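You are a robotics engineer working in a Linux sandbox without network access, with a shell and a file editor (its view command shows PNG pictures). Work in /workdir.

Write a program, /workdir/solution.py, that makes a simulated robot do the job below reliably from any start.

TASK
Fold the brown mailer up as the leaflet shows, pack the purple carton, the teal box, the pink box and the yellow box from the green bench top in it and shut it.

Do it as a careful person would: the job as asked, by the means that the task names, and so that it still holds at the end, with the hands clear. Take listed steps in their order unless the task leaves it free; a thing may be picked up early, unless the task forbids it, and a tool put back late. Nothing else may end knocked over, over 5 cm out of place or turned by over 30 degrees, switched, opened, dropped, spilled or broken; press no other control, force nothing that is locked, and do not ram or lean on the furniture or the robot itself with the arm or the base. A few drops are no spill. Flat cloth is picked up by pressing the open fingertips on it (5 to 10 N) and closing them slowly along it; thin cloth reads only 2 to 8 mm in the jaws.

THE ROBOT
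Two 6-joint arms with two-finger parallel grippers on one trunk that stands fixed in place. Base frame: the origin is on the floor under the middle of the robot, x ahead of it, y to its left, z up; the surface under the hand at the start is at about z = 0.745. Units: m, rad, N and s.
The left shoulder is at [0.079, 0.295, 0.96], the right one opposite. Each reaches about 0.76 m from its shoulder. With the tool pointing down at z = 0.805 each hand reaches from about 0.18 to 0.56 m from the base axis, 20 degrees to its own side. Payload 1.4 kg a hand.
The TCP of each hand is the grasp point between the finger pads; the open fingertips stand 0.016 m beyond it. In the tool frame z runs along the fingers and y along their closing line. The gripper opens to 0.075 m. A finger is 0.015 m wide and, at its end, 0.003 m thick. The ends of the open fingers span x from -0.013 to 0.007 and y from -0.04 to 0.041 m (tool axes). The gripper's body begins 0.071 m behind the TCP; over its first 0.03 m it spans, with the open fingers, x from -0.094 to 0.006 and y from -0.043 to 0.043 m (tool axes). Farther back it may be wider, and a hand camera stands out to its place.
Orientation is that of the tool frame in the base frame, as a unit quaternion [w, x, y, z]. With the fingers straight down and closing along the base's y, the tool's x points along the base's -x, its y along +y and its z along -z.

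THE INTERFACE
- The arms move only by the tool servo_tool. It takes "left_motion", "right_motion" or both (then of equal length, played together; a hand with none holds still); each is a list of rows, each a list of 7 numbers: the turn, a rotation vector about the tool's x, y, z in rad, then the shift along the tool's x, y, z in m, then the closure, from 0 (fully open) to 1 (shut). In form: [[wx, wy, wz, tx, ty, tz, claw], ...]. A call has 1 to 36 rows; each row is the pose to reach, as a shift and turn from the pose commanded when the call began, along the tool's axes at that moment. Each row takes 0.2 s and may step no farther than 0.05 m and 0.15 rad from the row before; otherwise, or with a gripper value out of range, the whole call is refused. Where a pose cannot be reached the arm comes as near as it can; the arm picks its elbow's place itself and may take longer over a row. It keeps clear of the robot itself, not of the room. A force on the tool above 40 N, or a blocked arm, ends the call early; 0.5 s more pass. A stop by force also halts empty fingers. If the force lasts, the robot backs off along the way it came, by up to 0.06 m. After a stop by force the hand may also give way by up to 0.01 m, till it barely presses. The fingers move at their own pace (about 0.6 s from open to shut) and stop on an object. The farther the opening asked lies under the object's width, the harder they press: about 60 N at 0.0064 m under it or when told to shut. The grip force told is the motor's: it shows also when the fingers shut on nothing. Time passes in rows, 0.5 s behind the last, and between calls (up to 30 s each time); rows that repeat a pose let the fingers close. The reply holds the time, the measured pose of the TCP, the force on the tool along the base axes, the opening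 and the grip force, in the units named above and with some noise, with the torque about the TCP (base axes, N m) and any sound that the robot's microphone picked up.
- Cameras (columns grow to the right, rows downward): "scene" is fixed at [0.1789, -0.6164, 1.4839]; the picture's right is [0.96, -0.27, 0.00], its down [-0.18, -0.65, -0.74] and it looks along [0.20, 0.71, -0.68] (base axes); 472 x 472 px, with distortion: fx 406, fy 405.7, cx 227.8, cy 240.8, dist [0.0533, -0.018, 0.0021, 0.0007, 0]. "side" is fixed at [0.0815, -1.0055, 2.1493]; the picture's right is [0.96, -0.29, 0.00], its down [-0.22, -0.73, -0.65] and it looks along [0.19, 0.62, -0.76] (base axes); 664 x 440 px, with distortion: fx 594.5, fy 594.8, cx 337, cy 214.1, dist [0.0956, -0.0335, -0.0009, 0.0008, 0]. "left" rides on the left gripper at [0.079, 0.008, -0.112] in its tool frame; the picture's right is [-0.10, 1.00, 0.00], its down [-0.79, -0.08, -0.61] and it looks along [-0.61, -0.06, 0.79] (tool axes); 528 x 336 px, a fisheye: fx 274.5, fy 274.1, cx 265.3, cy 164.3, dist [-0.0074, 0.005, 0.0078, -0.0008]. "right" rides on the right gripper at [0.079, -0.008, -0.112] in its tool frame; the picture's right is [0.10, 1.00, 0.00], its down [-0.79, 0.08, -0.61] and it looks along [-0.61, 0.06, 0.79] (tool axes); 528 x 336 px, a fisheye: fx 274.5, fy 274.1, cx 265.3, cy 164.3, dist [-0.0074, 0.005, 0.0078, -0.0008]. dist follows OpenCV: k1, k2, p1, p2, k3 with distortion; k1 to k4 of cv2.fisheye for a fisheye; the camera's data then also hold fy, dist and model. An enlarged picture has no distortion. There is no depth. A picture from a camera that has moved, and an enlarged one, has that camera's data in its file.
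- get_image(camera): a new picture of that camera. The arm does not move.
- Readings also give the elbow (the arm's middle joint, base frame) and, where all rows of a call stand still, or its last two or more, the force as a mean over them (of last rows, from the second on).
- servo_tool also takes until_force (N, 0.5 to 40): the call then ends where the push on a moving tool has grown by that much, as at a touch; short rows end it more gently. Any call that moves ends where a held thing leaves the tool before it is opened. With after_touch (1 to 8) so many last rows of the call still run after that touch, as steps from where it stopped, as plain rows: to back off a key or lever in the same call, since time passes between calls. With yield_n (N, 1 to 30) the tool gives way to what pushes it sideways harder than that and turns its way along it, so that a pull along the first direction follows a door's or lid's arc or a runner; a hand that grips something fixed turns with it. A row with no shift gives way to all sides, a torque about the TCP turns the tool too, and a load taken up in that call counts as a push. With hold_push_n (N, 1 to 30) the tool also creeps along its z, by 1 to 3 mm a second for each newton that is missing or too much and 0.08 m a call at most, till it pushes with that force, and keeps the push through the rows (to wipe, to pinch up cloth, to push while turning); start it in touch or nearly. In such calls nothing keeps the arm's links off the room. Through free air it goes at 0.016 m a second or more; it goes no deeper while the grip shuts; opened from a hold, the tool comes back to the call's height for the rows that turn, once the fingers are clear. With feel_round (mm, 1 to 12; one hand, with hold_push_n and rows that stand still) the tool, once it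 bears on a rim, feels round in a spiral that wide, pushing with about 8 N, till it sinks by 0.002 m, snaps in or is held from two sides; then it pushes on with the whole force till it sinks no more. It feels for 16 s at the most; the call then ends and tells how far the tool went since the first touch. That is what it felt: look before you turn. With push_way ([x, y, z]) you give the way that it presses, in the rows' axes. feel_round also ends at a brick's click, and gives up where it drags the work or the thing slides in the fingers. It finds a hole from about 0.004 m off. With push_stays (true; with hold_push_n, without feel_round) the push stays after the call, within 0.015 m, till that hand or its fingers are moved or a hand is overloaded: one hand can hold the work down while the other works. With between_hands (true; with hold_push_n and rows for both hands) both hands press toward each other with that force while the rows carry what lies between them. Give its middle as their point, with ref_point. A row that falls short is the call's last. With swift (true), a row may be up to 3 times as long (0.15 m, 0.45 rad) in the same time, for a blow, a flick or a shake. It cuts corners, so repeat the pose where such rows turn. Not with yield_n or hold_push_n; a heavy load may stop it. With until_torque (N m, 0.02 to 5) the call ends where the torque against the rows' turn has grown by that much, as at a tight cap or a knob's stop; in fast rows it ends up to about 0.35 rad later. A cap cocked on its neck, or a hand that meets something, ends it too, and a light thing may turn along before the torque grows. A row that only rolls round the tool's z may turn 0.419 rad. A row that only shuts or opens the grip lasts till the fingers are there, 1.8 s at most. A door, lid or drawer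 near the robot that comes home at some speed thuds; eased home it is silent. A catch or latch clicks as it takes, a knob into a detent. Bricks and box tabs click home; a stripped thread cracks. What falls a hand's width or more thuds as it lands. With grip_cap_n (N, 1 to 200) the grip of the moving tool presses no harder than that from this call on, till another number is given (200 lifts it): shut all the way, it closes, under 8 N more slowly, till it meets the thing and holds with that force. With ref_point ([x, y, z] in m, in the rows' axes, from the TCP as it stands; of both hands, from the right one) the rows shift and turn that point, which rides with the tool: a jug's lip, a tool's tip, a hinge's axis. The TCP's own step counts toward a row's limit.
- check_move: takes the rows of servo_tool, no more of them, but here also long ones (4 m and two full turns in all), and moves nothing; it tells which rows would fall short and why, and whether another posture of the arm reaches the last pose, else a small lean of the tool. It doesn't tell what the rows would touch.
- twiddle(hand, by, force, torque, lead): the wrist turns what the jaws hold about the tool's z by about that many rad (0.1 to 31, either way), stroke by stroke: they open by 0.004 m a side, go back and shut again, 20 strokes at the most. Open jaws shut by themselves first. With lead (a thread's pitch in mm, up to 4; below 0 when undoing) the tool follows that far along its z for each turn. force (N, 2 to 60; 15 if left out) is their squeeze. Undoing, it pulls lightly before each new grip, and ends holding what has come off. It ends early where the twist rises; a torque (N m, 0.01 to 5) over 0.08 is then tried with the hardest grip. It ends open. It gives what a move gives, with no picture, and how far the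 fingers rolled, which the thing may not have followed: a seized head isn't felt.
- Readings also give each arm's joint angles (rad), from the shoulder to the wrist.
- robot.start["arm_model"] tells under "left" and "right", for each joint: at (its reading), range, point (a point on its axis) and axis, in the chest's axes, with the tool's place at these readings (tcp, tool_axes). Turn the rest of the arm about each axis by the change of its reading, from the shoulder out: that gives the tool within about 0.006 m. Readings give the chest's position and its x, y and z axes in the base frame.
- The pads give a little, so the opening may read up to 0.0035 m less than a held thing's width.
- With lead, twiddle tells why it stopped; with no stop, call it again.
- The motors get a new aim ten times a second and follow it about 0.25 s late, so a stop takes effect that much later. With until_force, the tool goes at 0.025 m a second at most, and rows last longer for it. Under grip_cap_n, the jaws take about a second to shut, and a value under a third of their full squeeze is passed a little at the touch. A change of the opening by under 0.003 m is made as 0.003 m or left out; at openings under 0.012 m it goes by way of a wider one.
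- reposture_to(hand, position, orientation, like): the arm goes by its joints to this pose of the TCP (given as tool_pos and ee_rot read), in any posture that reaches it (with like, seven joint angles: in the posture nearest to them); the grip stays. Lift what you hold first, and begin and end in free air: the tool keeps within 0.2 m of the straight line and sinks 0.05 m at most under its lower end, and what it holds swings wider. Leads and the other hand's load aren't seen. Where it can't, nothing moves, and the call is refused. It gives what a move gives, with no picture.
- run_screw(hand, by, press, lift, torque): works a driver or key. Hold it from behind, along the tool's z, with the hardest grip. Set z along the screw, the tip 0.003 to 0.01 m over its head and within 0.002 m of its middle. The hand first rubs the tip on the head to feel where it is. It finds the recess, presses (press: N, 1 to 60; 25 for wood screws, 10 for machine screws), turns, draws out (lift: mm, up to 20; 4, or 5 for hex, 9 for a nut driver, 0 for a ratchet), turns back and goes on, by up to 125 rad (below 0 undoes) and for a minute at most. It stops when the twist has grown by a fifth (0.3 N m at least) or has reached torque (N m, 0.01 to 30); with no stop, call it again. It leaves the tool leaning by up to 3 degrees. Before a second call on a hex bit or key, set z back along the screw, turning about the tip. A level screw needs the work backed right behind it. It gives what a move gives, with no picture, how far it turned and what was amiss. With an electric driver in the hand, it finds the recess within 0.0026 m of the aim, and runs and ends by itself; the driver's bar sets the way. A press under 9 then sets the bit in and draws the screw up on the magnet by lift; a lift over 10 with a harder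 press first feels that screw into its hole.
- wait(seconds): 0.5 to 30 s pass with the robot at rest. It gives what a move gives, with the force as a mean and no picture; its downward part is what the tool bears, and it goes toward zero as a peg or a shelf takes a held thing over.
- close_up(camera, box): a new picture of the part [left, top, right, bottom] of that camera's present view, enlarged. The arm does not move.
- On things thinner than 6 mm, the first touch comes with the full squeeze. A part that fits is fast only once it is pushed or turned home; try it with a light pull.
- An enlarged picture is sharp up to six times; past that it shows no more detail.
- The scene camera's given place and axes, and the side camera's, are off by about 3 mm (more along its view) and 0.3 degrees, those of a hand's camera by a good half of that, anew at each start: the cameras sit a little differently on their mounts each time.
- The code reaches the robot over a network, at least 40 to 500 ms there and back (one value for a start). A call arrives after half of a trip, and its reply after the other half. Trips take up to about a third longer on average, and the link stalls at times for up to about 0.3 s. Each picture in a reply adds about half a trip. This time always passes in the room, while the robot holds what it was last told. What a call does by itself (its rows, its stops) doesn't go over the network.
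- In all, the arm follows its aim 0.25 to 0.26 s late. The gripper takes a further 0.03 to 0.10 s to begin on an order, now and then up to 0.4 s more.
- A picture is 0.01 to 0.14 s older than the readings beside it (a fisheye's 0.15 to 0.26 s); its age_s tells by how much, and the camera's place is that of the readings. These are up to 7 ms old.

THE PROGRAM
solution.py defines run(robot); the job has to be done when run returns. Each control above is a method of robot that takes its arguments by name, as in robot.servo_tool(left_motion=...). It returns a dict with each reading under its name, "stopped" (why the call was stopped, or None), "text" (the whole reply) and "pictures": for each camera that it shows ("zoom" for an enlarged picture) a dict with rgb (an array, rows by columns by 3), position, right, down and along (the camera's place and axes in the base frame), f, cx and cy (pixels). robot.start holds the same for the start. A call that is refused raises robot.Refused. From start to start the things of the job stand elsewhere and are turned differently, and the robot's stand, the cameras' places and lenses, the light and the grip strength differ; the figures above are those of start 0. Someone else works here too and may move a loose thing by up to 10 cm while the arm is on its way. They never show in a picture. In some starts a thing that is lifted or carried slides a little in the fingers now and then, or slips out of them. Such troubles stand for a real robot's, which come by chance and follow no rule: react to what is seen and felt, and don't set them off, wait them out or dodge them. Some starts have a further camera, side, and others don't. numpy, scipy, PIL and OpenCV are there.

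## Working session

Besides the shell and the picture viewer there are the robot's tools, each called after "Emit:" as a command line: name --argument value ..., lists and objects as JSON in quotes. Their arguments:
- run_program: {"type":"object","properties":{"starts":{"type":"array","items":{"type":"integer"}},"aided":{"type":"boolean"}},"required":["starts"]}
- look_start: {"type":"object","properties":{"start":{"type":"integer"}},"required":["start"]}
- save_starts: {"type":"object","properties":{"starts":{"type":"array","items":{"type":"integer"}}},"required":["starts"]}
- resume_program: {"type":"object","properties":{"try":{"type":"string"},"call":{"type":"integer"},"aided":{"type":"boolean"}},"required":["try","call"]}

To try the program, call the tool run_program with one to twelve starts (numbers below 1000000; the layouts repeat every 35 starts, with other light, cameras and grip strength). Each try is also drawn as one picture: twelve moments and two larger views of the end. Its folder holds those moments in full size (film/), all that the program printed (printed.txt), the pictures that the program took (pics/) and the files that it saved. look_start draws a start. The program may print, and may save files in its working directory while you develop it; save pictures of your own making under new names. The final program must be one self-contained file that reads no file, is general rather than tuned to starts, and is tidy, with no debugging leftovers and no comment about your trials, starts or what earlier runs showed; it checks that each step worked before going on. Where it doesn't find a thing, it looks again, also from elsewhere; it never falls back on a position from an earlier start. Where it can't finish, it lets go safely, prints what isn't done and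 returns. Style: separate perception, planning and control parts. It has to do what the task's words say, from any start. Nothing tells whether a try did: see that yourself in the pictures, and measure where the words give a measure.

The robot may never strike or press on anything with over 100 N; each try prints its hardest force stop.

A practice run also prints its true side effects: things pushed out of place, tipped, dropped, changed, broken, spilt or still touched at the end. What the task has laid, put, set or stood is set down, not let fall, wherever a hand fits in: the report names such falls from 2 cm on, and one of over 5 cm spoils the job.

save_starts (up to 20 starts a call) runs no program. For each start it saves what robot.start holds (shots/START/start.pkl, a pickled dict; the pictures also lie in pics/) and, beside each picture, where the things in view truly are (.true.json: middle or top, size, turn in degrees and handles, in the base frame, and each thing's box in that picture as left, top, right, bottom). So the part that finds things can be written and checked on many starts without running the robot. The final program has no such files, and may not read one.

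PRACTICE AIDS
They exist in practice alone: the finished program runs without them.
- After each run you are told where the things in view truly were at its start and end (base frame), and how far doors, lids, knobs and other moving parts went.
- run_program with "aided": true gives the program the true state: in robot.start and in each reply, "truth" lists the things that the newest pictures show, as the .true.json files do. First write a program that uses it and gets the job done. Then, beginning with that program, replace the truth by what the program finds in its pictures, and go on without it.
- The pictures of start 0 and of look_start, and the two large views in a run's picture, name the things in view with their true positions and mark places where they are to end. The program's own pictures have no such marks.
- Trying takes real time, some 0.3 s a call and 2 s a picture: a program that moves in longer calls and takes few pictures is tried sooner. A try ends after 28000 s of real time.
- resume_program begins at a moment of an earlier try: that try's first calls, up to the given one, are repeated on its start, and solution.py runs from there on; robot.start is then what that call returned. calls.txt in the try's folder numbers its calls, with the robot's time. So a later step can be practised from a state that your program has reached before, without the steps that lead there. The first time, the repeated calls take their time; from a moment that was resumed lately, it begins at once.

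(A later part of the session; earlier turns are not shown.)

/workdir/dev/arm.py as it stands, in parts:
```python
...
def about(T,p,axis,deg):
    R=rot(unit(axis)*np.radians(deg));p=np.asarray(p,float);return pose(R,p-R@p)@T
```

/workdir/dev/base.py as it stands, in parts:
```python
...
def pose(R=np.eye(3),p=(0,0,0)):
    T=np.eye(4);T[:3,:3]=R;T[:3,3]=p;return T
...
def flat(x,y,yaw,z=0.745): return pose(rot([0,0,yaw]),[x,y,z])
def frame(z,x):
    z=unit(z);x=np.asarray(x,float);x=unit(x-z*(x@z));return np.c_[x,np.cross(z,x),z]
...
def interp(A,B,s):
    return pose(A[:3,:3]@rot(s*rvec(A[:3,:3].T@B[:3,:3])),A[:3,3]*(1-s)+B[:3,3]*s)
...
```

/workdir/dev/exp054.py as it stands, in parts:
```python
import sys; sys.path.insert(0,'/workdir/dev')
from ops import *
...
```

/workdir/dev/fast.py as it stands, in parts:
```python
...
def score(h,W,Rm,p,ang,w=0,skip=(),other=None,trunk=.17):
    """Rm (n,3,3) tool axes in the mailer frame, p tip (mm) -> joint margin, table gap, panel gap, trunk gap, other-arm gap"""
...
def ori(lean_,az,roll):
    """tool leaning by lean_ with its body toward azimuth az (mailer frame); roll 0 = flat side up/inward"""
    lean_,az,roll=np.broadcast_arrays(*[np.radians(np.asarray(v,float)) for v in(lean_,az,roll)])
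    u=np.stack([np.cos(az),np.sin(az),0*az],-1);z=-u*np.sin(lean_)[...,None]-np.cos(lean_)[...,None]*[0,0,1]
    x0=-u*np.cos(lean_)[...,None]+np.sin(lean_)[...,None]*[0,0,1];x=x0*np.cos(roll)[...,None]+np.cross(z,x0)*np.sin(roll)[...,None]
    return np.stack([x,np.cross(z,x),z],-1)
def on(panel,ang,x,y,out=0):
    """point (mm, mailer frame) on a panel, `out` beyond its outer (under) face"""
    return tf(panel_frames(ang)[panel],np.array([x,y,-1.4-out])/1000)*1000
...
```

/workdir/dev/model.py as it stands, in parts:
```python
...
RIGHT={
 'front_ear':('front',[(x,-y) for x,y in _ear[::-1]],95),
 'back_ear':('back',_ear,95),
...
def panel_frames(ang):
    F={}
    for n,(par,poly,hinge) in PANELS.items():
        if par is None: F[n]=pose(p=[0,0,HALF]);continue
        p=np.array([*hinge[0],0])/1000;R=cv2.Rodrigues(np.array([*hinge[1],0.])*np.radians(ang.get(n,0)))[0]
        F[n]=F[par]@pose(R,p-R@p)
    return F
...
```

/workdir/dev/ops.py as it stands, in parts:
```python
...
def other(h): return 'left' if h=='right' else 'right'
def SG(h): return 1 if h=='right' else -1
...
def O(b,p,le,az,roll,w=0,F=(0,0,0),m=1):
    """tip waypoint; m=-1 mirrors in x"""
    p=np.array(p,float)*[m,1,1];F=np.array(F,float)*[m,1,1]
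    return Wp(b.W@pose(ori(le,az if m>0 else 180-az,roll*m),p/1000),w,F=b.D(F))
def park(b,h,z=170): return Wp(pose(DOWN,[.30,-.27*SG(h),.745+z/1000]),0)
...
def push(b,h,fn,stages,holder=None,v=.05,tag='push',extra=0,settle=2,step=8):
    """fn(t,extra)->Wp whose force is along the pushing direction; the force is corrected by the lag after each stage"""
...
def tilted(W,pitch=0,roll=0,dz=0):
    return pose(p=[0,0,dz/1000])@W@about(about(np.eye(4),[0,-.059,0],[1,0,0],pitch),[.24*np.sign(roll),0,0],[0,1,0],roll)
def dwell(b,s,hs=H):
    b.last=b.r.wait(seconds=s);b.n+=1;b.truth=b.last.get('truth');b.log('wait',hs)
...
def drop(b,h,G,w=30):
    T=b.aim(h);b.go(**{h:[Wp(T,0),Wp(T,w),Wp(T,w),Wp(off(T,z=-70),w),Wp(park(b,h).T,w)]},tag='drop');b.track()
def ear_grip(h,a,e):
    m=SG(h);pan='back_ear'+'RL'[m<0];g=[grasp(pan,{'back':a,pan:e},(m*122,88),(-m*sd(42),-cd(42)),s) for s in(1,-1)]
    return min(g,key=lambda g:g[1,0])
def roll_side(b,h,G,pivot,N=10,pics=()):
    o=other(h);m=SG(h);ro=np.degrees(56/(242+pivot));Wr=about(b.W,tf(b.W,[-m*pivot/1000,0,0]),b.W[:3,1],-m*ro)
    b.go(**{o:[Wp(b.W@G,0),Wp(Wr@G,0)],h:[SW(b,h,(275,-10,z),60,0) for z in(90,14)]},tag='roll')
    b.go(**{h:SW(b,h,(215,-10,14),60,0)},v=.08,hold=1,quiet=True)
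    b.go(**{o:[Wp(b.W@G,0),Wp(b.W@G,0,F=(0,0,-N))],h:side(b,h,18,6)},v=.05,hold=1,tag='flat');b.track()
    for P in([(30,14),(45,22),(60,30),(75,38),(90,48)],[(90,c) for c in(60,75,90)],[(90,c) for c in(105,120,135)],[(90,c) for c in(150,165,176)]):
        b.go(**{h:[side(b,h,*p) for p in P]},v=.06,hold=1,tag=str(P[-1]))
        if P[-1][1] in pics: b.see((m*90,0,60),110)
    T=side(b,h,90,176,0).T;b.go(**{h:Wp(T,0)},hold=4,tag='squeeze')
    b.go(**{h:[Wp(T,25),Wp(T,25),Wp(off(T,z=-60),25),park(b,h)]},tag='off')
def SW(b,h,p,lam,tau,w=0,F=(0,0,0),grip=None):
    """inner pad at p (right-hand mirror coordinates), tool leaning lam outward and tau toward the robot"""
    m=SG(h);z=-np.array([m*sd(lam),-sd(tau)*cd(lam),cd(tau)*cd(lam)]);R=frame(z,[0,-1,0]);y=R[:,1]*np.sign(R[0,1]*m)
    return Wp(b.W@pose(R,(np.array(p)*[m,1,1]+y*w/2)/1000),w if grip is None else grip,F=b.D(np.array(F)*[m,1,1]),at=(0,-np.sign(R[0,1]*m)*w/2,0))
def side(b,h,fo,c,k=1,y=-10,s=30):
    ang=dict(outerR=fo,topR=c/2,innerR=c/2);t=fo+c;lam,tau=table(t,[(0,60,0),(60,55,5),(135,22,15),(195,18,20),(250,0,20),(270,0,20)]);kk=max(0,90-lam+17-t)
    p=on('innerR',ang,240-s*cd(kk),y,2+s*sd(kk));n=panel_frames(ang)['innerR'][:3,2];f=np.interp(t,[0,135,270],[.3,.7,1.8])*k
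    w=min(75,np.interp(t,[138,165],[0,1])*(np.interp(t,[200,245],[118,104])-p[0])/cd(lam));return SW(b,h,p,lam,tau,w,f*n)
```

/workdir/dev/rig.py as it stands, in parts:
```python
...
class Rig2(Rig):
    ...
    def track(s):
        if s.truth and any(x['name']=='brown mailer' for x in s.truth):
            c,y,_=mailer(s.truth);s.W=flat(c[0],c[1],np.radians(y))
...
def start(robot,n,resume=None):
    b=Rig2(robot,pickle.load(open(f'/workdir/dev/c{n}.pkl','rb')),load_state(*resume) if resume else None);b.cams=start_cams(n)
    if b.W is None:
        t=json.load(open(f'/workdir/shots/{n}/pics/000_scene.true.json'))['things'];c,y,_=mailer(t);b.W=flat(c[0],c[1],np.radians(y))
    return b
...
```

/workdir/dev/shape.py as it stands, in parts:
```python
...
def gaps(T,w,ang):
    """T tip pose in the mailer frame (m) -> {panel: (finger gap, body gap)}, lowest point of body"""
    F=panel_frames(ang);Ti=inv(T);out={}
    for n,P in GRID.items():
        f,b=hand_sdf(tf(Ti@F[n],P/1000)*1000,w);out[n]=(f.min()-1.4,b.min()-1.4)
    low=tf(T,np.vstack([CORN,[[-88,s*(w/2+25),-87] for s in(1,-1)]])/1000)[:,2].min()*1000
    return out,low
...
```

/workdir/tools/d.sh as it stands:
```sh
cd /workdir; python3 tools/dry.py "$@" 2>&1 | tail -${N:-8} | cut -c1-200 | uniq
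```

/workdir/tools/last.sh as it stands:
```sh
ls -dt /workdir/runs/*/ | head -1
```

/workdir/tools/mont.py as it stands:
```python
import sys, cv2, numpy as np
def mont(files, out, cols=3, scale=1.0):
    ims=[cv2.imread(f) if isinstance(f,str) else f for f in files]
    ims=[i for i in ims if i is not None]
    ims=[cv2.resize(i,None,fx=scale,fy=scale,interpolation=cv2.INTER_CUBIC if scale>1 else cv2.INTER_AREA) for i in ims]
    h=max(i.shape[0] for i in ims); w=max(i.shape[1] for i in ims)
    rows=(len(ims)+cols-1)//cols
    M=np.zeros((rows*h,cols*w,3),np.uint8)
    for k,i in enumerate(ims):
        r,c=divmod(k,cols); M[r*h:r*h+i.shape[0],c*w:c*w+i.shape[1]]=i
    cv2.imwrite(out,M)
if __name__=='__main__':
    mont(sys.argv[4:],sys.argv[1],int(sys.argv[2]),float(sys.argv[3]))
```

```bash
cd /workdir; cat > /tmp/k1.py <<'E'
import sys; sys.path.insert(0,'/workdir/dev')
from ops import *
BOX=dict(front=90,back=90,**{k+s:90 for k in('front_ear','back_ear','outer','top','inner') for s in 'RL'})
def rep(h,W,T,ang,w=3,skip=()):
    m,tab,gap,tr,og,q,X,rad=score(h,W,T[None,:3,:3],T[:3,3]*1000,ang,w,skip=skip)
    g,low=gaps(T,w,ang);g={k:min(v) for k,v in g.items() if k not in skip};k=min(g,key=g.get)
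    return f'{m[0]:.2f}/{tab[0]:.0f}/{tr[0]:.0f}/{k[:5]}{g[k]:.0f}'
for x in(.32,.36,.40):
  W=flat(x,0,-np.pi/2)
  for le in(55,65,75):
   for ro in(180,0):
    print(x,le,ro,[rep('right',W,pose(ori(le,0,ro),np.array(p)/1000),dict(BOX,tuck=65,wingR=e),w,skip=('wingR','lid')) for p,e,w in(((135,70,125),0,0),((90,14,115),90,0),((55,45,112),140,35),((55,58,112),175,5))],
     [rep('right',W,pose(ori(le,0,ro),on('tuck',dict(BOX,tuck=t),45,287,3)/1000),dict(BOX,tuck=t)) for t in(0,45,90,115)])
# wedge
for x in(.32,.36,.40):
  W=flat(x,0,-np.pi/2)
  for h in H:
   for s in(1,-1):
    out=[]
    for lid,t,le in((0,65,0),(25,67,0),(45,70,-5),(50,112,15),(65,112,28),(90,90,15)):
        ang=dict(BOX,lid=lid,tuck=t,wingR=90,wingL=90);a=on('tuck',ang,0,282);c=on('lid',ang,0,242-48);w=min(75,np.linalg.norm(a-c))
        R=frame([0,sd(le),-cd(le)],[s,0,0]);T=pose(R,(a+np.array([0,cd(le),sd(le)])*w/2)/1000);out.append(rep(h,W,T,ang,w))
    print(x,h,s,out)
E
python3 /tmp/k1.py
```

```text
0.32 55 180 ['0.59/105/172/tuck52', '0.64/95/115/tuck19', '0.67/92/146/tuck-12', '0.66/92/159/tuck-13'] ['0.67/209/211/tuck-4', '0.69/199/177/tuck-2', '0.70/168/147/tuck-2', '0.70/149/137/tuck-2']
0.32 55 0 ['0.54/97/170/topR61', '0.26/87/114/topR24', '0.10/84/145/back22', '0.12/84/158/back22'] ['0.08/201/175/tuck-4', '0.04/191/140/tuck-4', '0.01/161/116/tuck-4', '0.02/141/116/tuck-5']
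0.32 65 180 ['0.40/78/171/tuck50', '0.45/68/114/tuck31', '0.49/65/145/tuck2', '0.49/65/158/tuck-2'] ['0.50/182/202/tuck-4', '0.52/172/168/tuck-2', '0.53/141/138/tuck-2', '0.53/122/130/tuck-2']
0.32 65 0 ['0.40/76/170/topR55', '0.26/66/114/inner25', '0.04/63/139/back21', '0.06/63/152/back21'] ['0.01/180/168/tuck-4', '-0.04/170/134/tuck-6', '-0.07/139/114/tuck-5', '-0.06/120/116/tuck-5']
0.32 75 180 ['0.23/51/170/tuck46', '0.27/41/114/inner36', '0.33/38/140/tuck11', '0.32/38/152/tuck11'] ['0.34/156/194/tuck-4', '0.36/146/161/tuck-3', '0.37/115/131/tuck-2', '0.37/96/124/tuck-2']
0.32 75 0 ['0.24/56/170/topR49', '0.18/46/106/inner27', '-0.14/43/113/topR14', '-0.12/43/127/topR14'] ['-0.19/160/165/tuck-4', '-0.25/150/131/tuck-6', '-0.27/120/114/tuck-6', '-0.27/100/104/wingR-9']
0.36 55 180 ['0.58/105/212/tuck52', '0.62/95/155/tuck19', '0.65/92/186/tuck-12', '0.65/92/199/tuck-13'] ['0.66/209/243/tuck-4', '0.67/199/210/tuck-2', '0.68/168/179/tuck-2', '0.68/149/172/tuck-2']
0.36 55 0 ['0.53/97/210/topR61', '0.29/87/154/topR24', '0.14/84/185/back22', '0.16/84/198/back22'] ['0.12/201/212/tuck-4', '0.08/191/178/tuck-4', '0.07/161/155/tuck-4', '0.07/141/156/tuck-5']
0.36 65 180 ['0.40/78/211/tuck50', '0.44/68/154/tuck31', '0.48/65/185/tuck2', '0.47/65/198/tuck-2'] ['0.48/182/236/tuck-4', '0.50/172/202/tuck-2', '0.51/141/173/tuck-2', '0.51/122/167/tuck-2']
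0.36 65 0 ['0.40/76/210/topR55', '0.29/66/154/inner25', '0.09/63/177/back21', '0.10/63/186/back21'] ['0.05/180/207/tuck-4', '0.01/170/173/tuck-6', '-0.01/139/154/tuck-5', '-0.00/120/156/tuck-5']
0.36 75 180 ['0.23/51/210/tuck46', '0.26/41/154/inner36', '0.31/38/177/tuck11', '0.31/38/189/tuck11'] ['0.32/156/229/tuck-4', '0.34/146/195/tuck-3', '0.35/115/167/tuck-2', '0.34/96/162/tuck-2']
0.36 75 0 ['0.23/56/207/topR49', '0.22/46/147/inner27', '-0.09/43/155/topR14', '-0.07/43/165/topR14'] ['-0.14/160/204/tuck-4', '-0.18/150/171/tuck-6', '-0.21/120/150/tuck-6', '-0.20/100/142/wingR-9']
0.4 55 180 ['0.58/105/252/tuck52', '0.61/95/195/tuck19', '0.64/92/226/tuck-12', '0.63/92/238/tuck-13'] ['0.64/209/265/tuck-4', '0.65/199/243/tuck-2', '0.66/168/215/tuck-2', '0.66/149/209/tuck-2']
0.4 55 0 ['0.53/97/237/topR61', '0.31/87/194/topR24', '0.18/84/217/back22', '0.19/84/221/back22'] ['0.15/201/251/tuck-4', '0.12/191/216/tuck-4', '0.11/161/195/tuck-4', '0.11/141/196/tuck-5']
0.4 65 180 ['0.40/78/250/tuck50', '0.43/68/194/tuck31', '0.46/65/225/tuck2', '0.46/65/232/tuck-2'] ['0.47/182/269/tuck-4', '0.48/172/237/tuck-2', '0.49/141/209/tuck-2', '0.49/122/205/tuck-2']
0.4 65 0 ['0.40/76/227/topR55', '0.31/66/194/inner25', '0.13/63/203/back21', '0.14/63/208/back21'] ['0.09/180/247/tuck-4', '0.06/170/212/tuck-6', '0.04/139/194/tuck-5', '0.04/120/196/tuck-5']
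0.4 75 180 ['0.23/51/242/tuck46', '0.26/41/194/inner36', '0.30/38/208/tuck11', '0.29/38/216/tuck11'] ['0.31/156/265/tuck-4', '0.32/146/230/tuck-3', '0.32/115/204/tuck-2', '0.32/96/201/tuck-2']
0.4 75 0 ['0.23/56/215/topR49', '0.23/46/180/inner27', '-0.04/43/186/topR14', '-0.02/43/192/topR14'] ['-0.09/160/234/tuck-4', '-0.13/150/211/tuck-6', '-0.15/120/188/tuck-6', '-0.15/100/181/wingR-9']
0.32 left 1 ['-0.19/225/185/tuck-1', '-0.28/196/125/tuck0', '-0.30/150/88/tuck1', '-0.42/126/71/tuck1', '-0.50/96/38/tuck1', '-0.44/50/45/lid-2']
0.32 left -1 ['-0.15/225/185/tuck-1', '0.18/196/125/tuck0', '0.30/150/88/tuck1', '0.68/126/71/tuck1', '0.94/96/38/tuck1', '0.93/50/45/lid-2']
0.32 right 1 ['-0.15/225/185/tuck-1', '0.18/196/125/tuck0', '0.30/150/88/tuck1', '0.68/126/71/tuck1', '0.94/96/38/tuck1', '0.93/50/45/lid-2']
0.32 right -1 ['-0.19/225/185/tuck-1', '-0.28/196/125/tuck0', '-0.30/150/88/tuck1', '-0.42/126/71/tuck1', '-0.50/96/38/tuck1', '-0.44/50/45/lid-2']
0.36 left 1 ['-0.13/225/222/tuck-1', '-0.21/196/163/tuck0', '-0.23/150/127/tuck1', '-0.32/126/108/tuck1', '-0.39/96/72/tuck1', '-0.34/50/85/lid-2']
0.36 left -1 ['-1.00/225/164/tuck-1', '0.08/196/163/tuck0', '0.22/150/127/tuck1', '0.66/126/108/tuck1', '0.96/96/72/tuck1', '0.91/50/85/lid-2']
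0.36 right 1 ['-1.00/225/164/tuck-1', '0.08/196/163/tuck0', '0.22/150/127/tuck1', '0.66/126/108/tuck1', '0.96/96/72/tuck1', '0.91/50/85/lid-2']
0.36 right -1 ['-0.13/225/222/tuck-1', '-0.21/196/163/tuck0', '-0.23/150/127/tuck1', '-0.32/126/108/tuck1', '-0.39/96/72/tuck1', '-0.34/50/85/lid-2']
0.4 left 1 ['-1.00/225/179/tuck-1', '-0.15/196/201/tuck0', '-0.17/150/165/tuck1', '-0.25/126/147/tuck1', '-0.29/96/109/tuck1', '-0.26/50/125/lid-2']
0.4 left -1 ['-1.00/225/163/tuck-1', '-0.17/196/165/tuck0', '0.09/150/165/tuck1', '0.62/126/147/tuck1', '0.96/96/109/tuck1', '0.87/50/125/lid-2']
0.4 right 1 ['-1.00/225/163/tuck-1', '-0.17/196/165/tuck0', '0.09/150/165/tuck1', '0.62/126/147/tuck1', '0.96/96/109/tuck1', '0.87/50/125/lid-2']
0.4 right -1 ['-1.00/225/179/tuck-1', '-0.15/196/201/tuck0', '-0.17/150/165/tuck1', '-0.25/126/147/tuck1', '-0.29/96/109/tuck1', '-0.26/50/125/lid-2']
```

```bash
cd /workdir; python3 - <<'E'
s=open('dev/ops.py').read()
a=s.index("def roll_side");e=s.index("def SW")
s=s[:a]+'''def roll_side(b,h,G,pivot,N=10,pics=()):
    o=other(h);m=SG(h);ro=np.degrees(56/(242+pivot));Wr=about(b.W,tf(b.W,[-m*pivot/1000,0,0]),b.W[:3,1],-m*ro)
    b.go(**{o:[Wp(b.W@G,0),Wp(Wr@G,0)],h:[SW(b,h,(275,-10,z),60,0) for z in(90,14)]},tag='roll')
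    b.go(**{h:SW(b,h,(215,-10,14),60,0)},v=.08,hold=1,quiet=True)
    b.go(**{o:[Wp(b.W@G,0),Wp(b.W@G,0,F=(0,0,-N))],h:side(b,h,18,6)},v=.05,hold=1,tag='flat');b.track()
    b.go(**{h:[side(b,h,*p) for p in[(30,14),(45,22),(60,30),(75,38),(90,48)]]},v=.06,hold=1,tag='outer')
    lock(b,h)
def lock(b,h):
    for P in([(90,c) for c in(60,75,90,105,120,135)],[(90,c) for c in(150,160,170,176)]):
        b.go(**{h:[side(b,h,*p) for p in P]},v=.06,hold=1,tag=str(P[-1]))
    T=SW(b,h,(94.7,-10,38),0,14).T;b.go(**{h:Wp(T,0)},hold=4,tag='squeeze',grip_cap_n=200)
    for c,n in((18,27),(12,22),(6,15)): b.go(**{h:Wp(T,0,F=(0,0,-n))},hold=3,tag=f'cap{c} down{n}',grip_cap_n=c)
    b.go(**{h:Wp(T,0)},tag='rest');b.go(**{h:Wp(T,24)},hold=3,tag='open',grip_cap_n=200);b.track()
'''+s[e:]+'''
BOX=dict(front=90,back=90,**{k+s:90 for k in('front_ear','back_ear','outer','top','inner') for s in 'RL'})
def LW(b,h,p,w=0,F=(0,0,0),grip=None,le=68,az=0):
    """front pad at p, the hand coming from its own side"""
    e=O(b,np.array(p)+[0,w/2,0],le,az,180,w if grip is None else grip,F,SG(h));return e
def wing_wp(b,h,e,k=1,out=3,s=40,z=114):
    ang=dict(BOX,wingR=e);p=on('wingR',ang,87.4+s,127+z-69.4,out);n=panel_frames(ang)['wingR'][:3,2]
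    return LW(b,h,p,max(0,72-p[1]),n*k*np.interp(e,[0,20,150],[0,.6,1.8]))
def wing(b,h,w=5.6):
    m=SG(h);T=wing_wp(b,h,0,0,14).T
    b.go(**{h:[Wp(off(T,z=-50),0),Wp(T,0)]},quiet=True)
    b.go(**{h:[wing_wp(b,h,e) for e in range(0,91,15)]},v=.06,hold=1,tag='wing90')
    b.go(**{h:[wing_wp(b,h,e) for e in range(105,151,15)]},v=.06,hold=1,tag='wing150')
    b.go(**{h:LW(b,h,(54,60.4-w,114),w,grip=0 if w<6 else w)},hold=3,tag='wingsq')
def unwing(b,h):
    b.go(**{h:[wing_wp(b,h,e,max(0,(e-95)/55)) for e in range(165,59,-15)]},v=.05,quiet=True)
    b.go(**{h:off(b.aim(h),z=-50)},tag='unwing')
def wedge(b,lid,t,lam=None,dt=48,dl=43,F=(0,0,0),rear=False,sink=0):
    ang=dict(BOX,lid=lid,tuck=t);a=on('tuck',ang,0,242+dt);c=on('lid',ang,0,242-dl);w=min(75,np.linalg.norm(a-c))
    if lam is None: lam=np.degrees(np.arctan2(*(c-a)[[2,1]]))
    else: w=75
    R=frame([0,sd(lam),-cd(lam)],[1,0,0]);u=np.array([0,cd(lam),sd(lam)])
    return Wp(b.W@pose(R,((c-u*w/2 if rear else a+u*w/2)-[0,0,sink])/1000),w,F=b.D(F))
'''
open('dev/ops.py','w').write(s)
E
cat > solution.py <<'E'
import sys; sys.path.insert(0,'/workdir/dev')
from ops import *
RESUME=('050_start24',97)
@guarded
def run(robot):
    b=start(robot,24,RESUME);b.W=flat(.402,-.012,np.radians(-84))
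    lock(b,'right')
    g=SW(b,'right',(94.7,-10,45),0,20).T;b.go(right=Wp(g,24),hold=1,quiet=True);b.go(right=Wp(g,0),hold=3,tag='regrip');b.track();G=inv(b.W)@b.tip('right')
    T=b.aim('left');b.go(left=[Wp(T,0),Wp(T,30),Wp(T,30),Wp(off(T,z=-80),30),park(b,'left')],tag='free')
    b.W=flat(.40,0,np.radians(-93));b.go(right=[Wp(tilted(b.W,dz=2)@G,0)],v=.08,tag='move')
    roll_side(b,'left',G,99,10)
    T=b.aim('left');b.go(left=[Wp(off(T,z=-60),24),park(b,'left')],quiet=True)
    b.W=flat(.37,0,np.radians(-90));b.go(right=[Wp(b.aim('right'),0),Wp(tilted(b.W,dz=2)@G,0),Wp(b.W@G,0,F=(0,0,-3))],v=.08,hold=1,tag='move');drop(b,'right',G)
    for h in H:
        m=SG(h);P=lambda z,n=0:O(b,(94.7,-5,z),20,-60,150,0,(0,0,-n),m)
        b.go(**{h:[P(120),P(85)]},quiet=True);b.go(**{h:[P(70),P(70,5),P(70,22)]},v=.05,hold=2,tag='top');b.go(**{h:[P(70,2),P(120),park(b,h)]},tag='up')
    b.go(right=Wp(pose(DOWN,[.25,-.42,.95]),0),quiet=True);b.see((0,0,100),190);b.track()
E
N=14 sh tools/d.sh 24
```

```text
!! offset cap18 down27 right 120
#130 up r(270 -70 170) e(-0 -0 -0) r(0 -0 -0) F(0.0 -0.0 0.0) R(0 0 0) w0.0 
```

```bash
cd /workdir; cat >> solution.py <<'E'
    lid(b)
def lid(b):
    L=lambda x,w,n=0:LW(b,'left',(x,59-w/2,128),w,(0,0,-n),grip=w if w>5 else 0)
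    T=L(84,36).T;b.go(left=[Wp(off(T,z=-90),36),Wp(T,36)],right=park(b,'right',230),hold=1,quiet=True);b.go(left=L(84,2.8),hold=3,tag='hold');b.go(left=L(84,2.8,6),hold=1,tag='down')
    f=lambda t:np.interp(t,[0,30,90,115],[0,2.8,4.2,4.7])
    TK=lambda t,x=0,k=1,out=3:K(b,'tuck',dict(BOX,tuck=t),62,287,(68,np.interp(t,[0,60],[14,0]),180),k*f(t)+x,out)
    T=TK(0,0,0,16).T;b.go(right=[Wp(off(T,z=-70),0),Wp(T,0)],quiet=True)
    push(b,'right',TK,[0,45,90,113],holder=lambda F:Wp(L(84,2.8).T,0,F=np.array([-.5*F[0],-.5*F[1],-6])),settle=1)
    b.go(right=[TK(t,0,max(0,(t-62)/51)) for t in range(105,39,-13)],left=L(84,2.8,6),v=.05,quiet=True);b.go(right=off(b.aim('right'),z=-110),tag='tuckoff')
    wing(b,'right');b.see((0,30,130),170)
    b.go(left=[L(84,2.8),L(84,36),L(84,36),Wp(off(L(84,36).T,z=-100),36)],right=Wp(b.aim('right'),0,F=(0,0,-6)),tag='swap')
    wing(b,'left');b.go(right=Wp(b.aim('right'),0),quiet=True);unwing(b,'left');b.go(left=park(b,'left',150),quiet=True);unwing(b,'right');b.track()
    t0=b.ang().get('tuck_flap',65);l0=b.ang().get('lid',0)
    T=wedge(b,l0,t0,18,sink=-25).T;b.go(right=[Wp(pose(p=b.D([.17,-.03,-.02]))@T,75),Wp(T,75)],tag='over');b.see((0,0,130),170)
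    b.go(right=[wedge(b,l,t0+l/10,np.interp(l,[0,30,50],[18,8,-2]),sink=2) for l in range(5,51,5)],v=.06,hold=1,tag='lid50');b.see((0,-20,110),130)
    for ts in((80,90),(100,112)): b.go(right=[wedge(b,51,t,sink=2,F=(0,0,-1.3)) for t in ts],v=.03,w=.2,hold=2,tag=f'tuck{ts[-1]}')
    b.go(right=[wedge(b,l,112,sink=2,F=(0,0,-1.5)) for l in(55,60,65)],v=.04,w=.3,hold=1,tag='enter');b.see((0,-20,90),130)
    b.go(right=[wedge(b,l,100,lam,rear=True,sink=2,F=(0,0,-3)) for l,lam in((67,28),(70,15))],v=.04,w=.3,hold=1,tag='letgo')
    b.go(right=[wedge(b,l,90,10,rear=True,sink=2,F=(0,0,-n)) for l,n in((80,4),(90,6),(90,14))],v=.04,w=.3,hold=2,tag='shut')
    b.go(right=[wedge(b,90,90,10,rear=True,sink=z) for z in(0,-15,-80)]+[Wp(pose(DOWN,[.25,-.42,.95]),0)],tag='off');b.see((0,0,60),130);dwell(b,5,[])
E
N=14 sh tools/d.sh 24
```

```text
!! offset cap18 down27 right 120
!! reach  right 0.0611 [ 0.07  0.71  0.95  1.54  0.44 -2.01]
```

```bash
cd /workdir; cat > /tmp/k1.py <<'E'
import sys; sys.path.insert(0,'/workdir/dev')
from ops import *
W=flat(.37,0,-np.pi/2)
for le in(45,55,68):
  for az in(-10,0,7,14):
    for ro in (180,150,210):
      out=[]
      for p in((62,77,229),(125,77,255),(62,15,165)):
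        m,tab,gap,tr,og,q,X,rad=score('right',W,ori(le,az,ro)[None],p,BOX,0);out.append(np.round(q[0],1));out.append(round(m[0],2))
      print(le,az,ro,*out)
E
python3 /tmp/k1.py | awk 'NR%3==1'
```

```text
45 -10 180 [ 0.4  0.3  1.5  0.8  0.9 -0.9] 0.72 [ 0.2  0.3  1.4  1.   0.9 -1.1] 0.49 [ 0.4  0.2  2.   0.5  0.9 -0.8] 0.91
45 0 180 [ 0.3  0.5  1.3  1.   0.8 -1.1] 0.51 [ 0.2  0.4  1.3  1.3  0.8 -1.3] 0.27 [ 0.4  0.3  1.9  0.6  0.9 -1. ] 0.83
45 7 180 [ 0.3  0.5  1.2  1.2  0.8 -1.3] 0.34 [ 0.2  0.5  1.1  1.4  0.8 -1.5] 0.09 [ 0.4  0.3  1.8  0.8  0.8 -1.2] 0.75
45 14 180 [ 0.3  0.6  1.   1.4  0.8 -1.4] 0.15 [ 0.2  0.6  0.9  1.6  0.8 -1.6] -0.09 [ 0.4  0.4  1.7  0.9  0.8 -1.4] 0.59
55 -10 180 [ 0.3  0.3  1.7  0.6  0.8 -0.8] 0.72 [ 0.1  0.3  1.6  0.9  0.7 -1.1] 0.64 [ 0.4  0.1  2.1  0.2  0.8 -0.8] 0.76
55 0 180 [ 0.3  0.4  1.5  0.9  0.7 -1.1] 0.63 [ 0.1  0.4  1.4  1.2  0.6 -1.3] 0.35 [ 0.3  0.2  2.   0.5  0.7 -1. ] 0.65
55 7 180 [ 0.3  0.5  1.3  1.1  0.6 -1.3] 0.44 [ 0.1  0.5  1.2  1.4  0.6 -1.6] 0.11 [ 0.3  0.3  1.9  0.7  0.6 -1.2] 0.6
55 14 180 [ 0.3  0.6  1.1  1.4  0.6 -1.5] 0.18 [ 0.1  0.7  1.   1.7  0.6 -1.8] -0.14 [ 0.3  0.4  1.7  0.9  0.6 -1.4] 0.58
68 -10 180 [ 0.2  0.2  1.9  0.2  0.6 -0.7] 0.52 [ 0.1  0.2  1.8  0.6  0.5 -1. ] 0.42 [ 0.3  0.1  2.3 -0.2  0.6 -0.6] 0.55
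68 0 180 [ 0.2  0.4  1.7  0.6  0.4 -1. ] 0.4 [ 0.1  0.4  1.5  1.1  0.4 -1.4] 0.35 [ 0.3  0.2  2.1  0.2  0.5 -1. ] 0.42
68 7 180 [ 0.2  0.5  1.4  1.   0.4 -1.3] 0.36 [ 0.1  0.6  1.2  1.5  0.4 -1.7] 0.04 [ 0.2  0.3  2.   0.5  0.4 -1.3] 0.37
68 14 180 [ 0.2  0.7  1.2  1.4  0.4 -1.7] 0.15 [ 0.1  0.8  0.9  1.9  0.4 -2. ] -0.32 [ 0.2  0.5  1.7  0.9  0.4 -1.6] 0.35
```

```bash
cd /workdir; sed -i 's/62,287,(68,np.interp(t,\[0,60\],\[14,0\]),180)/66,285,(68,0,180)/; s/Wp(off(T,z=-70),0),Wp(T,0)\],quiet/Wp(pose(p=b.D([.06,0,0]))@T,0),Wp(T,0)],quiet/' solution.py;N=14 sh tools/d.sh 24
```

```text
!! offset cap18 down27 right 120
#170 wait 
```

Emit:
resume_program --try "050_start24" --call 97 --aided true

```text
start 24: the program ran to its end; ended at 502 s after 29 calls; force stops 0; side effects: post valve on the floor; picture: runs/056_start24/film.png
truly, at the start (base frame, m): brown mailer middle [0.458, -0.006, 0.746], turned -87.0 degrees; purple carton middle [0.341, -0.218, 0.759], turned -82.0 degrees; brown mailer inside top [0.462, -0.006, 0.748], turned -87.0 degrees; teal box middle [0.63, -0.205, 0.753], turned -29.0 degrees; pink box middle [0.526, 0.39, 0.753], turned -1.0 degrees; yellow box middle [0.625, 0.235, 0.753], turned 108.0 degrees; brown mailer right front ear middle [0.373, -0.132, 0.746], turned to -0.0 degrees (shut 90.0, open 0.0); brown mailer front wall middle [0.366, -0.011, 0.746], turned to 0.0 degrees (shut 90.0, open 0.0); brown mailer right outer wall middle [0.465, -0.139, 0.746], turned to -0.0 degrees (shut 90.0, open 0.0); brown mailer right wall top middle [0.467, -0.176, 0.746], turned to 0.0 degrees (shut 90.0, open 0.0); brown mailer left front ear middle [0.36, 0.11, 0.746], turned to -0.0 degrees (shut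 90.0, open 0.0); brown mailer right inner wall middle [0.469, -0.213, 0.746], turned to 0.0 degrees (shut 90.0, open 0.0); brown mailer left outer wall middle [0.451, 0.126, 0.746], turned to -0.0 degrees (shut 90.0, open 0.0); brown mailer right back ear middle [0.556, -0.123, 0.746], turned to 0.0 degrees (shut 90.0, open 0.0); brown mailer back wall middle [0.551, -0.001, 0.746], turned to -0.0 degrees (shut 90.0, open 0.0); brown mailer left inner wall middle [0.447, 0.2, 0.746], turned to 0.0 degrees (shut 90.0, open 0.0)
truly, at the end (base frame, m): brown mailer middle [0.119, -0.197, 0.16], turned -168.0 degrees; purple carton middle [0.266, -0.247, 0.014], turned -63.0 degrees; brown mailer inside top [0.123, -0.195, 0.162], turned -168.0 degrees; teal box middle [0.63, -0.205, 0.753], turned -29.0 degrees; pink box middle [0.526, 0.39, 0.753], turned -1.0 degrees; yellow box middle [0.617, 0.301, 0.753], turned 62.0 degrees
truly, parts that move: brown mailer right front ear turns from 90 (shut) to 0 (open) degrees: -0 at the start, -0 to 90.1 on the way, 87.4 at the end; brown mailer front wall turns from 90 (shut) to 0 (open) degrees: 0 at the start, 0 to 87.3 on the way, 87.3 at the end; brown mailer right outer wall turns from 90 (shut) to 0 (open) degrees: -0 at the start, -0 to 90.4 on the way, 71.1 at the end; brown mailer right wall top turns from 90 (shut) to 0 (open) degrees: 0 at the start, 0 to 74.4 on the way, 43.9 at the end; brown mailer left front ear turns from 90 (shut) to 0 (open) degrees: -0 at the start, -0 to 92.5 on the way, 89.5 at the end; brown mailer right inner wall turns from 90 (shut) to 0 (open) degrees: 0 at the start, 0 to 111.2 on the way, 71.2 at the end; brown mailer left outer wall turns from 90 (shut) to 0 (open) degrees: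 -0 at the start, -0 to 90.4 on the way, 89.6 at the end; brown mailer right back ear turns from 90 (shut) to 0 (open) degrees: 0 at the start, 0 to 89.9 on the way, 87.3 at the end
```

```bash
cd /workdir; cat > tools/show.sh <<'E'
cd /workdir; rm -f v/a.png; R=$(sh tools/last.sh); python3 - $R/log.txt <<'P'
import sys,re
last={}
for l in open(sys.argv[1]):
    l=re.sub(r' R\([^)]*\)','',l.rstrip());l=re.sub(r' r\(-?[012] -?[012] -?[012]\)','',l)
    def f(m):
        k,v=m.group(1),float(m.group(2));o=last.get(k,0)
        if abs(v-o)<1.5: return ''
        last[k]=v;return f' {k}={v:.0f}'
    l=re.sub(r' (\w+)=(-?[\d.]+)',f,l);print(l.replace('front','f').replace('back','b').replace(', 0.746]',']'))
P
python3 tools/mont.py v/a.png ${1:-4} ${2:-0.8} $(ls $R/pics/*${3:-zoom}.png | grep -v /000_)
E
sh tools/show.sh 3 .9
```

```text
#98 (90, 135) r(83 -12 46) e(-4 -2 1) F(1.8 0.4 -1.1) w47.1 | [0.399, -0.01] -85.0 0 Lb_ear=85 Lf_ear=84 Rb_ear=90 Rf_ear=90 Rinner=66 Router=90 Rwall_top=65
#99 (90, 176) r(91 -9 34) e(-4 1 1) F(2.8 -0.2 0.6) w19.1 | [0.4, -0.011] -84.0 0 Rinner=97 Rwall_top=70
#100 squeeze r(94 -3 38) e(-0 7 0) F(0.1 -1.5 1.4) w8.4 | [0.402, -0.012, 0.751] -83.0 4 Lb_ear=83 Rinner=111
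!! offset cap18 down27 right 120
#101 cap18 down27 r(89 -8 31) e(-6 2 -7) F(1.6 -2.4 -23.0) w9.0 | [0.402, -0.012] -83.0 0 Rwall_top=69
#102 cap12 down22 r(89 -8 31) e(-5 2 -7) F(1.4 -2.0 -18.5) w8.8 | [0.402, -0.012] -83.0 0
#103 cap6 down15 r(92 -8 29) e(-3 2 -9) F(1.1 -1.9 -11.0) w9.2 | [0.402, -0.012] -83.0 0 Rinner=108 Rwall_top=72
#104 rest r(94 -9 30) e(-0 1 -8) F(0.6 -1.1 3.2) w9.2 | [0.402, -0.012, 0.747] -83.0 0
#105 open r(93 -9 31) e(-2 1 -7) F(0.8 -0.7 2.5) w24.2 | [0.402, -0.012] -83.0 0 Rinner=102 Rwall_top=65
#107 regrip r(95 -12 45) e(0 -2 -0) F(-0.1 0.3 -0.6) w8.6 | [0.404, -0.012, 0.747] -82.0 0 Rinner=106 Rwall_top=74
#108 free l(-291 -64 169) e(3 -0 -1) F(-0.6 0.1 1.0) w0.0 | [0.404, -0.012, 0.747] -82.0 0 b=88 f=83
#109 move r(94 -17 46) e(-1 -2 -1) F(0.4 0.1 0.7) w8.6 | [0.395, 0.0, 0.747] -91.0 1
#110 roll l(-275 -9 14) e(0 1 0) F(-0.1 0.2 -0.2) w0.0 r(107 -17 45) e(5 -2 -0) F(-1.0 0.2 -0.5) w8.6 | [0.396, -0.007, 0.759] -93.0 7
#112 flat l(-213 -12 23) e(-1 -2 -4) F(0.3 0.0 0.9) w0.0 r(89 -17 43) e(-6 -2 -2) F(1.3 -0.6 -8.1) w8.6 | [0.4, 0.003, 0.747] -93.0 1 Linner=6 Louter=12 Lwall_top=7
#113 outer l(-75 -12 99) e(-4 -2 -4) F(0.7 -0.3 1.2) w0.0 | [0.401, 0.002, 0.747] -93.0 0 Lf_ear=90 Linner=13 Louter=90 Lwall_top=28
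#114 (90, 135) l(-80 -10 49) e(6 -0 4) F(-1.6 1.1 -3.7) w48.4 | [0.401, 0.001] -93.0 0 Lb_ear=89 Lf_ear=92 Linner=46 Louter=87 Lwall_top=76
#115 (90, 176) l(-87 -7 36) e(8 3 2) F(-3.1 -0.1 0.0) w25.7 | [0.401, 0.001] -93.0 0 Lf_ear=90 Linner=63 Louter=89 Lwall_top=94
#116 squeeze l(-94 -5 36) e(1 5 -2) F(-0.1 -1.1 1.6) w8.4 | [0.402, 0.0, 0.747] -94.0 0 Linner=111 Lwall_top=69
#117 cap18 down27 l(-93 -8 32) e(2 2 -6) F(-0.7 -1.6 -25.0) w9.0 | [0.402, 0.0] -94.0 0 Linner=100 Lwall_top=80 heard: click, click
#118 cap12 down22 l(-92 -7 30) e(3 3 -8) F(-0.8 -1.6 -19.6) w9.2 | [0.402, 0.0] -94.0 0 Linner=98 Lwall_top=82
#119 cap6 down15 l(-93 -10 23) e(2 -0 -15) F(-1.0 -1.6 -10.0) w9.5 | [0.402, 0.0] -94.0 0
#120 rest l(-93 -10 23) e(2 -0 -15) F(-1.0 -1.0 5.4) w9.5 | [0.402, 0.0, 0.747] -94.0 0
#121 open l(-94 -13 23) e(1 -3 -15) F(-0.8 -0.5 4.8) w24.4 | [0.402, 0.0] -94.0 0
#123 move r(91 -16 44) e(-3 -1 -0) F(0.5 0.2 -3.2) w8.6 | [0.369, 0.0, 0.747] -90.0 0 f=87 lid=-2
#124 drop r(268 -66 167) e(-2 4 -3) F(0.3 -0.6 2.0) w29.5 | [0.243, -0.227, 0.81] -66.0 58 Rb_ear=87 Rf_ear=87 Rinner=71 Router=71 Rwall_top=44
!! arms  2
!! body  left -4
!! arms top 3
!! body top left -40
#126 top l(-93 -9 82) e(0 -0 0) F(-0.9 -0.4 2.6) w0.0 | [0.119, -0.197, 0.16] -168.0 90  left hand out of reach, approached as far as the arm can: row 1 (row 1: the arm would meet the robot's body; short by 0.004 m and 0.0 rad)
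Nonels: cannot access '/workdir/runs/056_start24//pics/*zoom.png': No such file or directory
Traceback (most recent call last):
  File "/workdir/tools/mont.py", line 13, in <module>
    mont(sys.argv[4:],sys.argv[1],int(sys.argv[2]),float(sys.argv[3]))
    ~~~~^^^^^^^^^^^^^^^^^^^^^^^^^^^^^^^^^^^^^^^^^^^^^^^^^^^^^^^^^^^^^^
  File "/workdir/tools/mont.py", line 6, in mont
    h=max(i.shape[0] for i in ims); w=max(i.shape[1] for i in ims)
ValueError: max() iterable argument is empty
```

View /workdir/v/a.png

```text
The path /workdir/v/a.png does not exist. Please provide a valid path.
```

```bash
cd /workdir; python3 - <<'E'
s=open('dev/ops.py').read()
a=s.index("def lock");e=s.index("def SW")
s=s[:a]+'''def lock(b,h):
    cs=(60,75,90,105,120,135)
    for k in range(3):
        for P in(cs,(145,155,165)):
            Q=[]
            for c in P:
                q=side(b,h,90,c,s=np.interp(c,[48,90,120,165],[30,42,42,20]));t=panel_frames(dict(outerR=90,topR=c/2,innerR=c/2))['innerR'][:3,0]*[SG(h),1,1]
                q.wr+=Wp(q.T,F=b.D(t*np.interp(c,[100,135],[0,2.5]))).wr;Q.append(q)
            b.go(**{h:Q},v=.06,hold=1,tag=str(P[-1]))
        T=SW(b,h,(94.7,-10,36),0,14).T;b.go(**{h:Wp(T,0)},hold=4,tag='squeeze',grip_cap_n=200);ok=False
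        for c,n in((18,27),(15,30),(8,20)):
            r=b.go(**{h:Wp(T,0,F=(0,0,-n))},hold=3,tag=f'cap{c} down{n}',grip_cap_n=c);ok='click' in r['text']
            if ok: b.say([k for k in r if 'left' not in k and 'right' not in k]);break
        b.go(**{h:Wp(T,0)},tag='rest')
        if ok: b.go(**{h:Wp(T,24)},hold=3,tag='open',grip_cap_n=200);b.track();return
        b.go(**{h:[side(b,h,90,c) for c in(176,165,150,135,120)]},v=.05,tag='again',grip_cap_n=200);cs=(120,135)
    raise Abort
'''+s[e:]
open('dev/ops.py','w').write(s)
E
N=14 sh tools/d.sh 24
```

```text
!! offset cap18 down27 right 121
!! offset cap15 down30 right 133
!! offset cap18 down27 right 121
!! offset cap15 down30 right 133
!! offset cap18 down27 right 121
!! offset cap15 down30 right 133
#121 again r(94 -16 45) e(7 -6 -5) r(-1 -2 -0) F(0.0 -0.0 0.1) R(0 0 0) w57.8 
```

Emit:
resume_program --try "050_start24" --call 97 --aided true

```text
start 24: the program ran to its end; ended at 536 s after 48 calls; force stops 0; side effects: post box right side is still touched; post box right inner is still touched; picture: runs/057_start24/film.png
truly, at the start (base frame, m): brown mailer middle [0.458, -0.006, 0.746], turned -87.0 degrees; purple carton middle [0.341, -0.218, 0.759], turned -82.0 degrees; brown mailer inside top [0.462, -0.006, 0.748], turned -87.0 degrees; teal box middle [0.63, -0.205, 0.753], turned -29.0 degrees; pink box middle [0.526, 0.39, 0.753], turned -1.0 degrees; yellow box middle [0.625, 0.235, 0.753], turned 108.0 degrees; brown mailer right front ear middle [0.373, -0.132, 0.746], turned to -0.0 degrees (shut 90.0, open 0.0); brown mailer front wall middle [0.366, -0.011, 0.746], turned to 0.0 degrees (shut 90.0, open 0.0); brown mailer right outer wall middle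 [0.465, -0.139, 0.746], turned to -0.0 degrees (shut 90.0, open 0.0); brown mailer right wall top middle [0.467, -0.176, 0.746], turned to 0.0 degrees (shut 90.0, open 0.0); brown mailer left front ear middle [0.36, 0.11, 0.746], turned to -0.0 degrees (shut 90.0, open 0.0); brown mailer right inner wall middle [0.469, -0.213, 0.746], turned to 0.0 degrees (shut 90.0, open 0.0); brown mailer left outer wall middle [0.451, 0.126, 0.746], turned to -0.0 degrees (shut 90.0, open 0.0); brown mailer right back ear middle [0.556, -0.123, 0.746], turned to 0.0 degrees (shut 90.0, open 0.0); brown mailer back wall middle [0.551, -0.001, 0.746], turned to -0.0 degrees (shut 90.0, open 0.0); brown mailer left inner wall middle [0.447, 0.2, 0.746], turned to 0.0 degrees (shut 90.0, open 0.0)
truly, at the end (base frame, m): brown mailer middle [0.404, 0.005, 0.746], turned -93.0 degrees; purple carton middle [0.29, -0.232, 0.759], turned -87.0 degrees; teal box middle [0.63, -0.205, 0.753], turned -29.0 degrees; pink box middle [0.526, 0.39, 0.753], turned -1.0 degrees; yellow box middle [0.617, 0.301, 0.753], turned 62.0 degrees; brown mailer right wall top middle [0.399, -0.09, 0.815], turned to 78.1 degrees (shut 90.0, open 0.0); brown mailer right inner wall middle [0.399, -0.087, 0.782], turned to 102.2 degrees (shut 90.0, open 0.0); brown mailer right outer wall middle [0.399, -0.093, 0.781], turned to 89.9 degrees (shut 90.0, open 0.0); brown mailer right front ear middle [0.365, -0.088, 0.78], turned to 89.6 degrees (shut 90.0, open 0.0); brown mailer right back ear middle [0.433, -0.092, 0.78], turned to 89.6 degrees (shut 90.0, open 0.0); brown mailer left back ear middle [0.444, 0.101, 0.78], turned to 83.2 degrees (shut 90.0, open 0.0); brown mailer left lid wing middle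 [0.477, 0.113, 0.872], turned to -1.2 degrees (shut 90.0, open 0.0); brown mailer left front ear middle [0.362, 0.125, 0.78], turned to 28.3 degrees (shut 90.0, open 0.0); brown mailer right lid wing middle [0.461, -0.111, 0.872], turned to 7.6 degrees (shut 90.0, open 0.0); brown mailer left outer wall middle [0.411, 0.137, 0.749], turned to 4.3 degrees (shut 90.0, open 0.0); brown mailer front wall middle [0.343, 0.008, 0.78], turned to 87.2 degrees (shut 90.0, open 0.0)
truly, parts that move: brown mailer right front ear turns from 90 (shut) to 0 (open) degrees: -0 at the start, -0 to 97.6 on the way, 89.6 at the end; brown mailer front wall turns from 90 (shut) to 0 (open) degrees: 0 at the start, 0 to 87.9 on the way, 87.2 at the end; brown mailer right outer wall turns from 90 (shut) to 0 (open) degrees: -0 at the start, -0 to 90.4 on the way, 89.9 at the end; brown mailer right wall top turns from 90 (shut) to 0 (open) degrees: 0 at the start, 0 to 83.3 on the way, 78.1 at the end; brown mailer left front ear turns from 90 (shut) to 0 (open) degrees: -0 at the start, -0 to 84.5 on the way, 28.3 at the end; brown mailer right inner wall turns from 90 (shut) to 0 (open) degrees: 0 at the start, 0 to 112.7 on the way, 102.2 at the end; brown mailer left outer wall turns from 90 (shut) to 0 (open) degrees: -0 at the start, -0 to 36.8 on the way, 4.3 at the end; brown mailer right back ear turns from 90 (shut) to 0 (open) degrees: 0 at the start, 0 to 90.8 on the way, 89.6 at the end
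```

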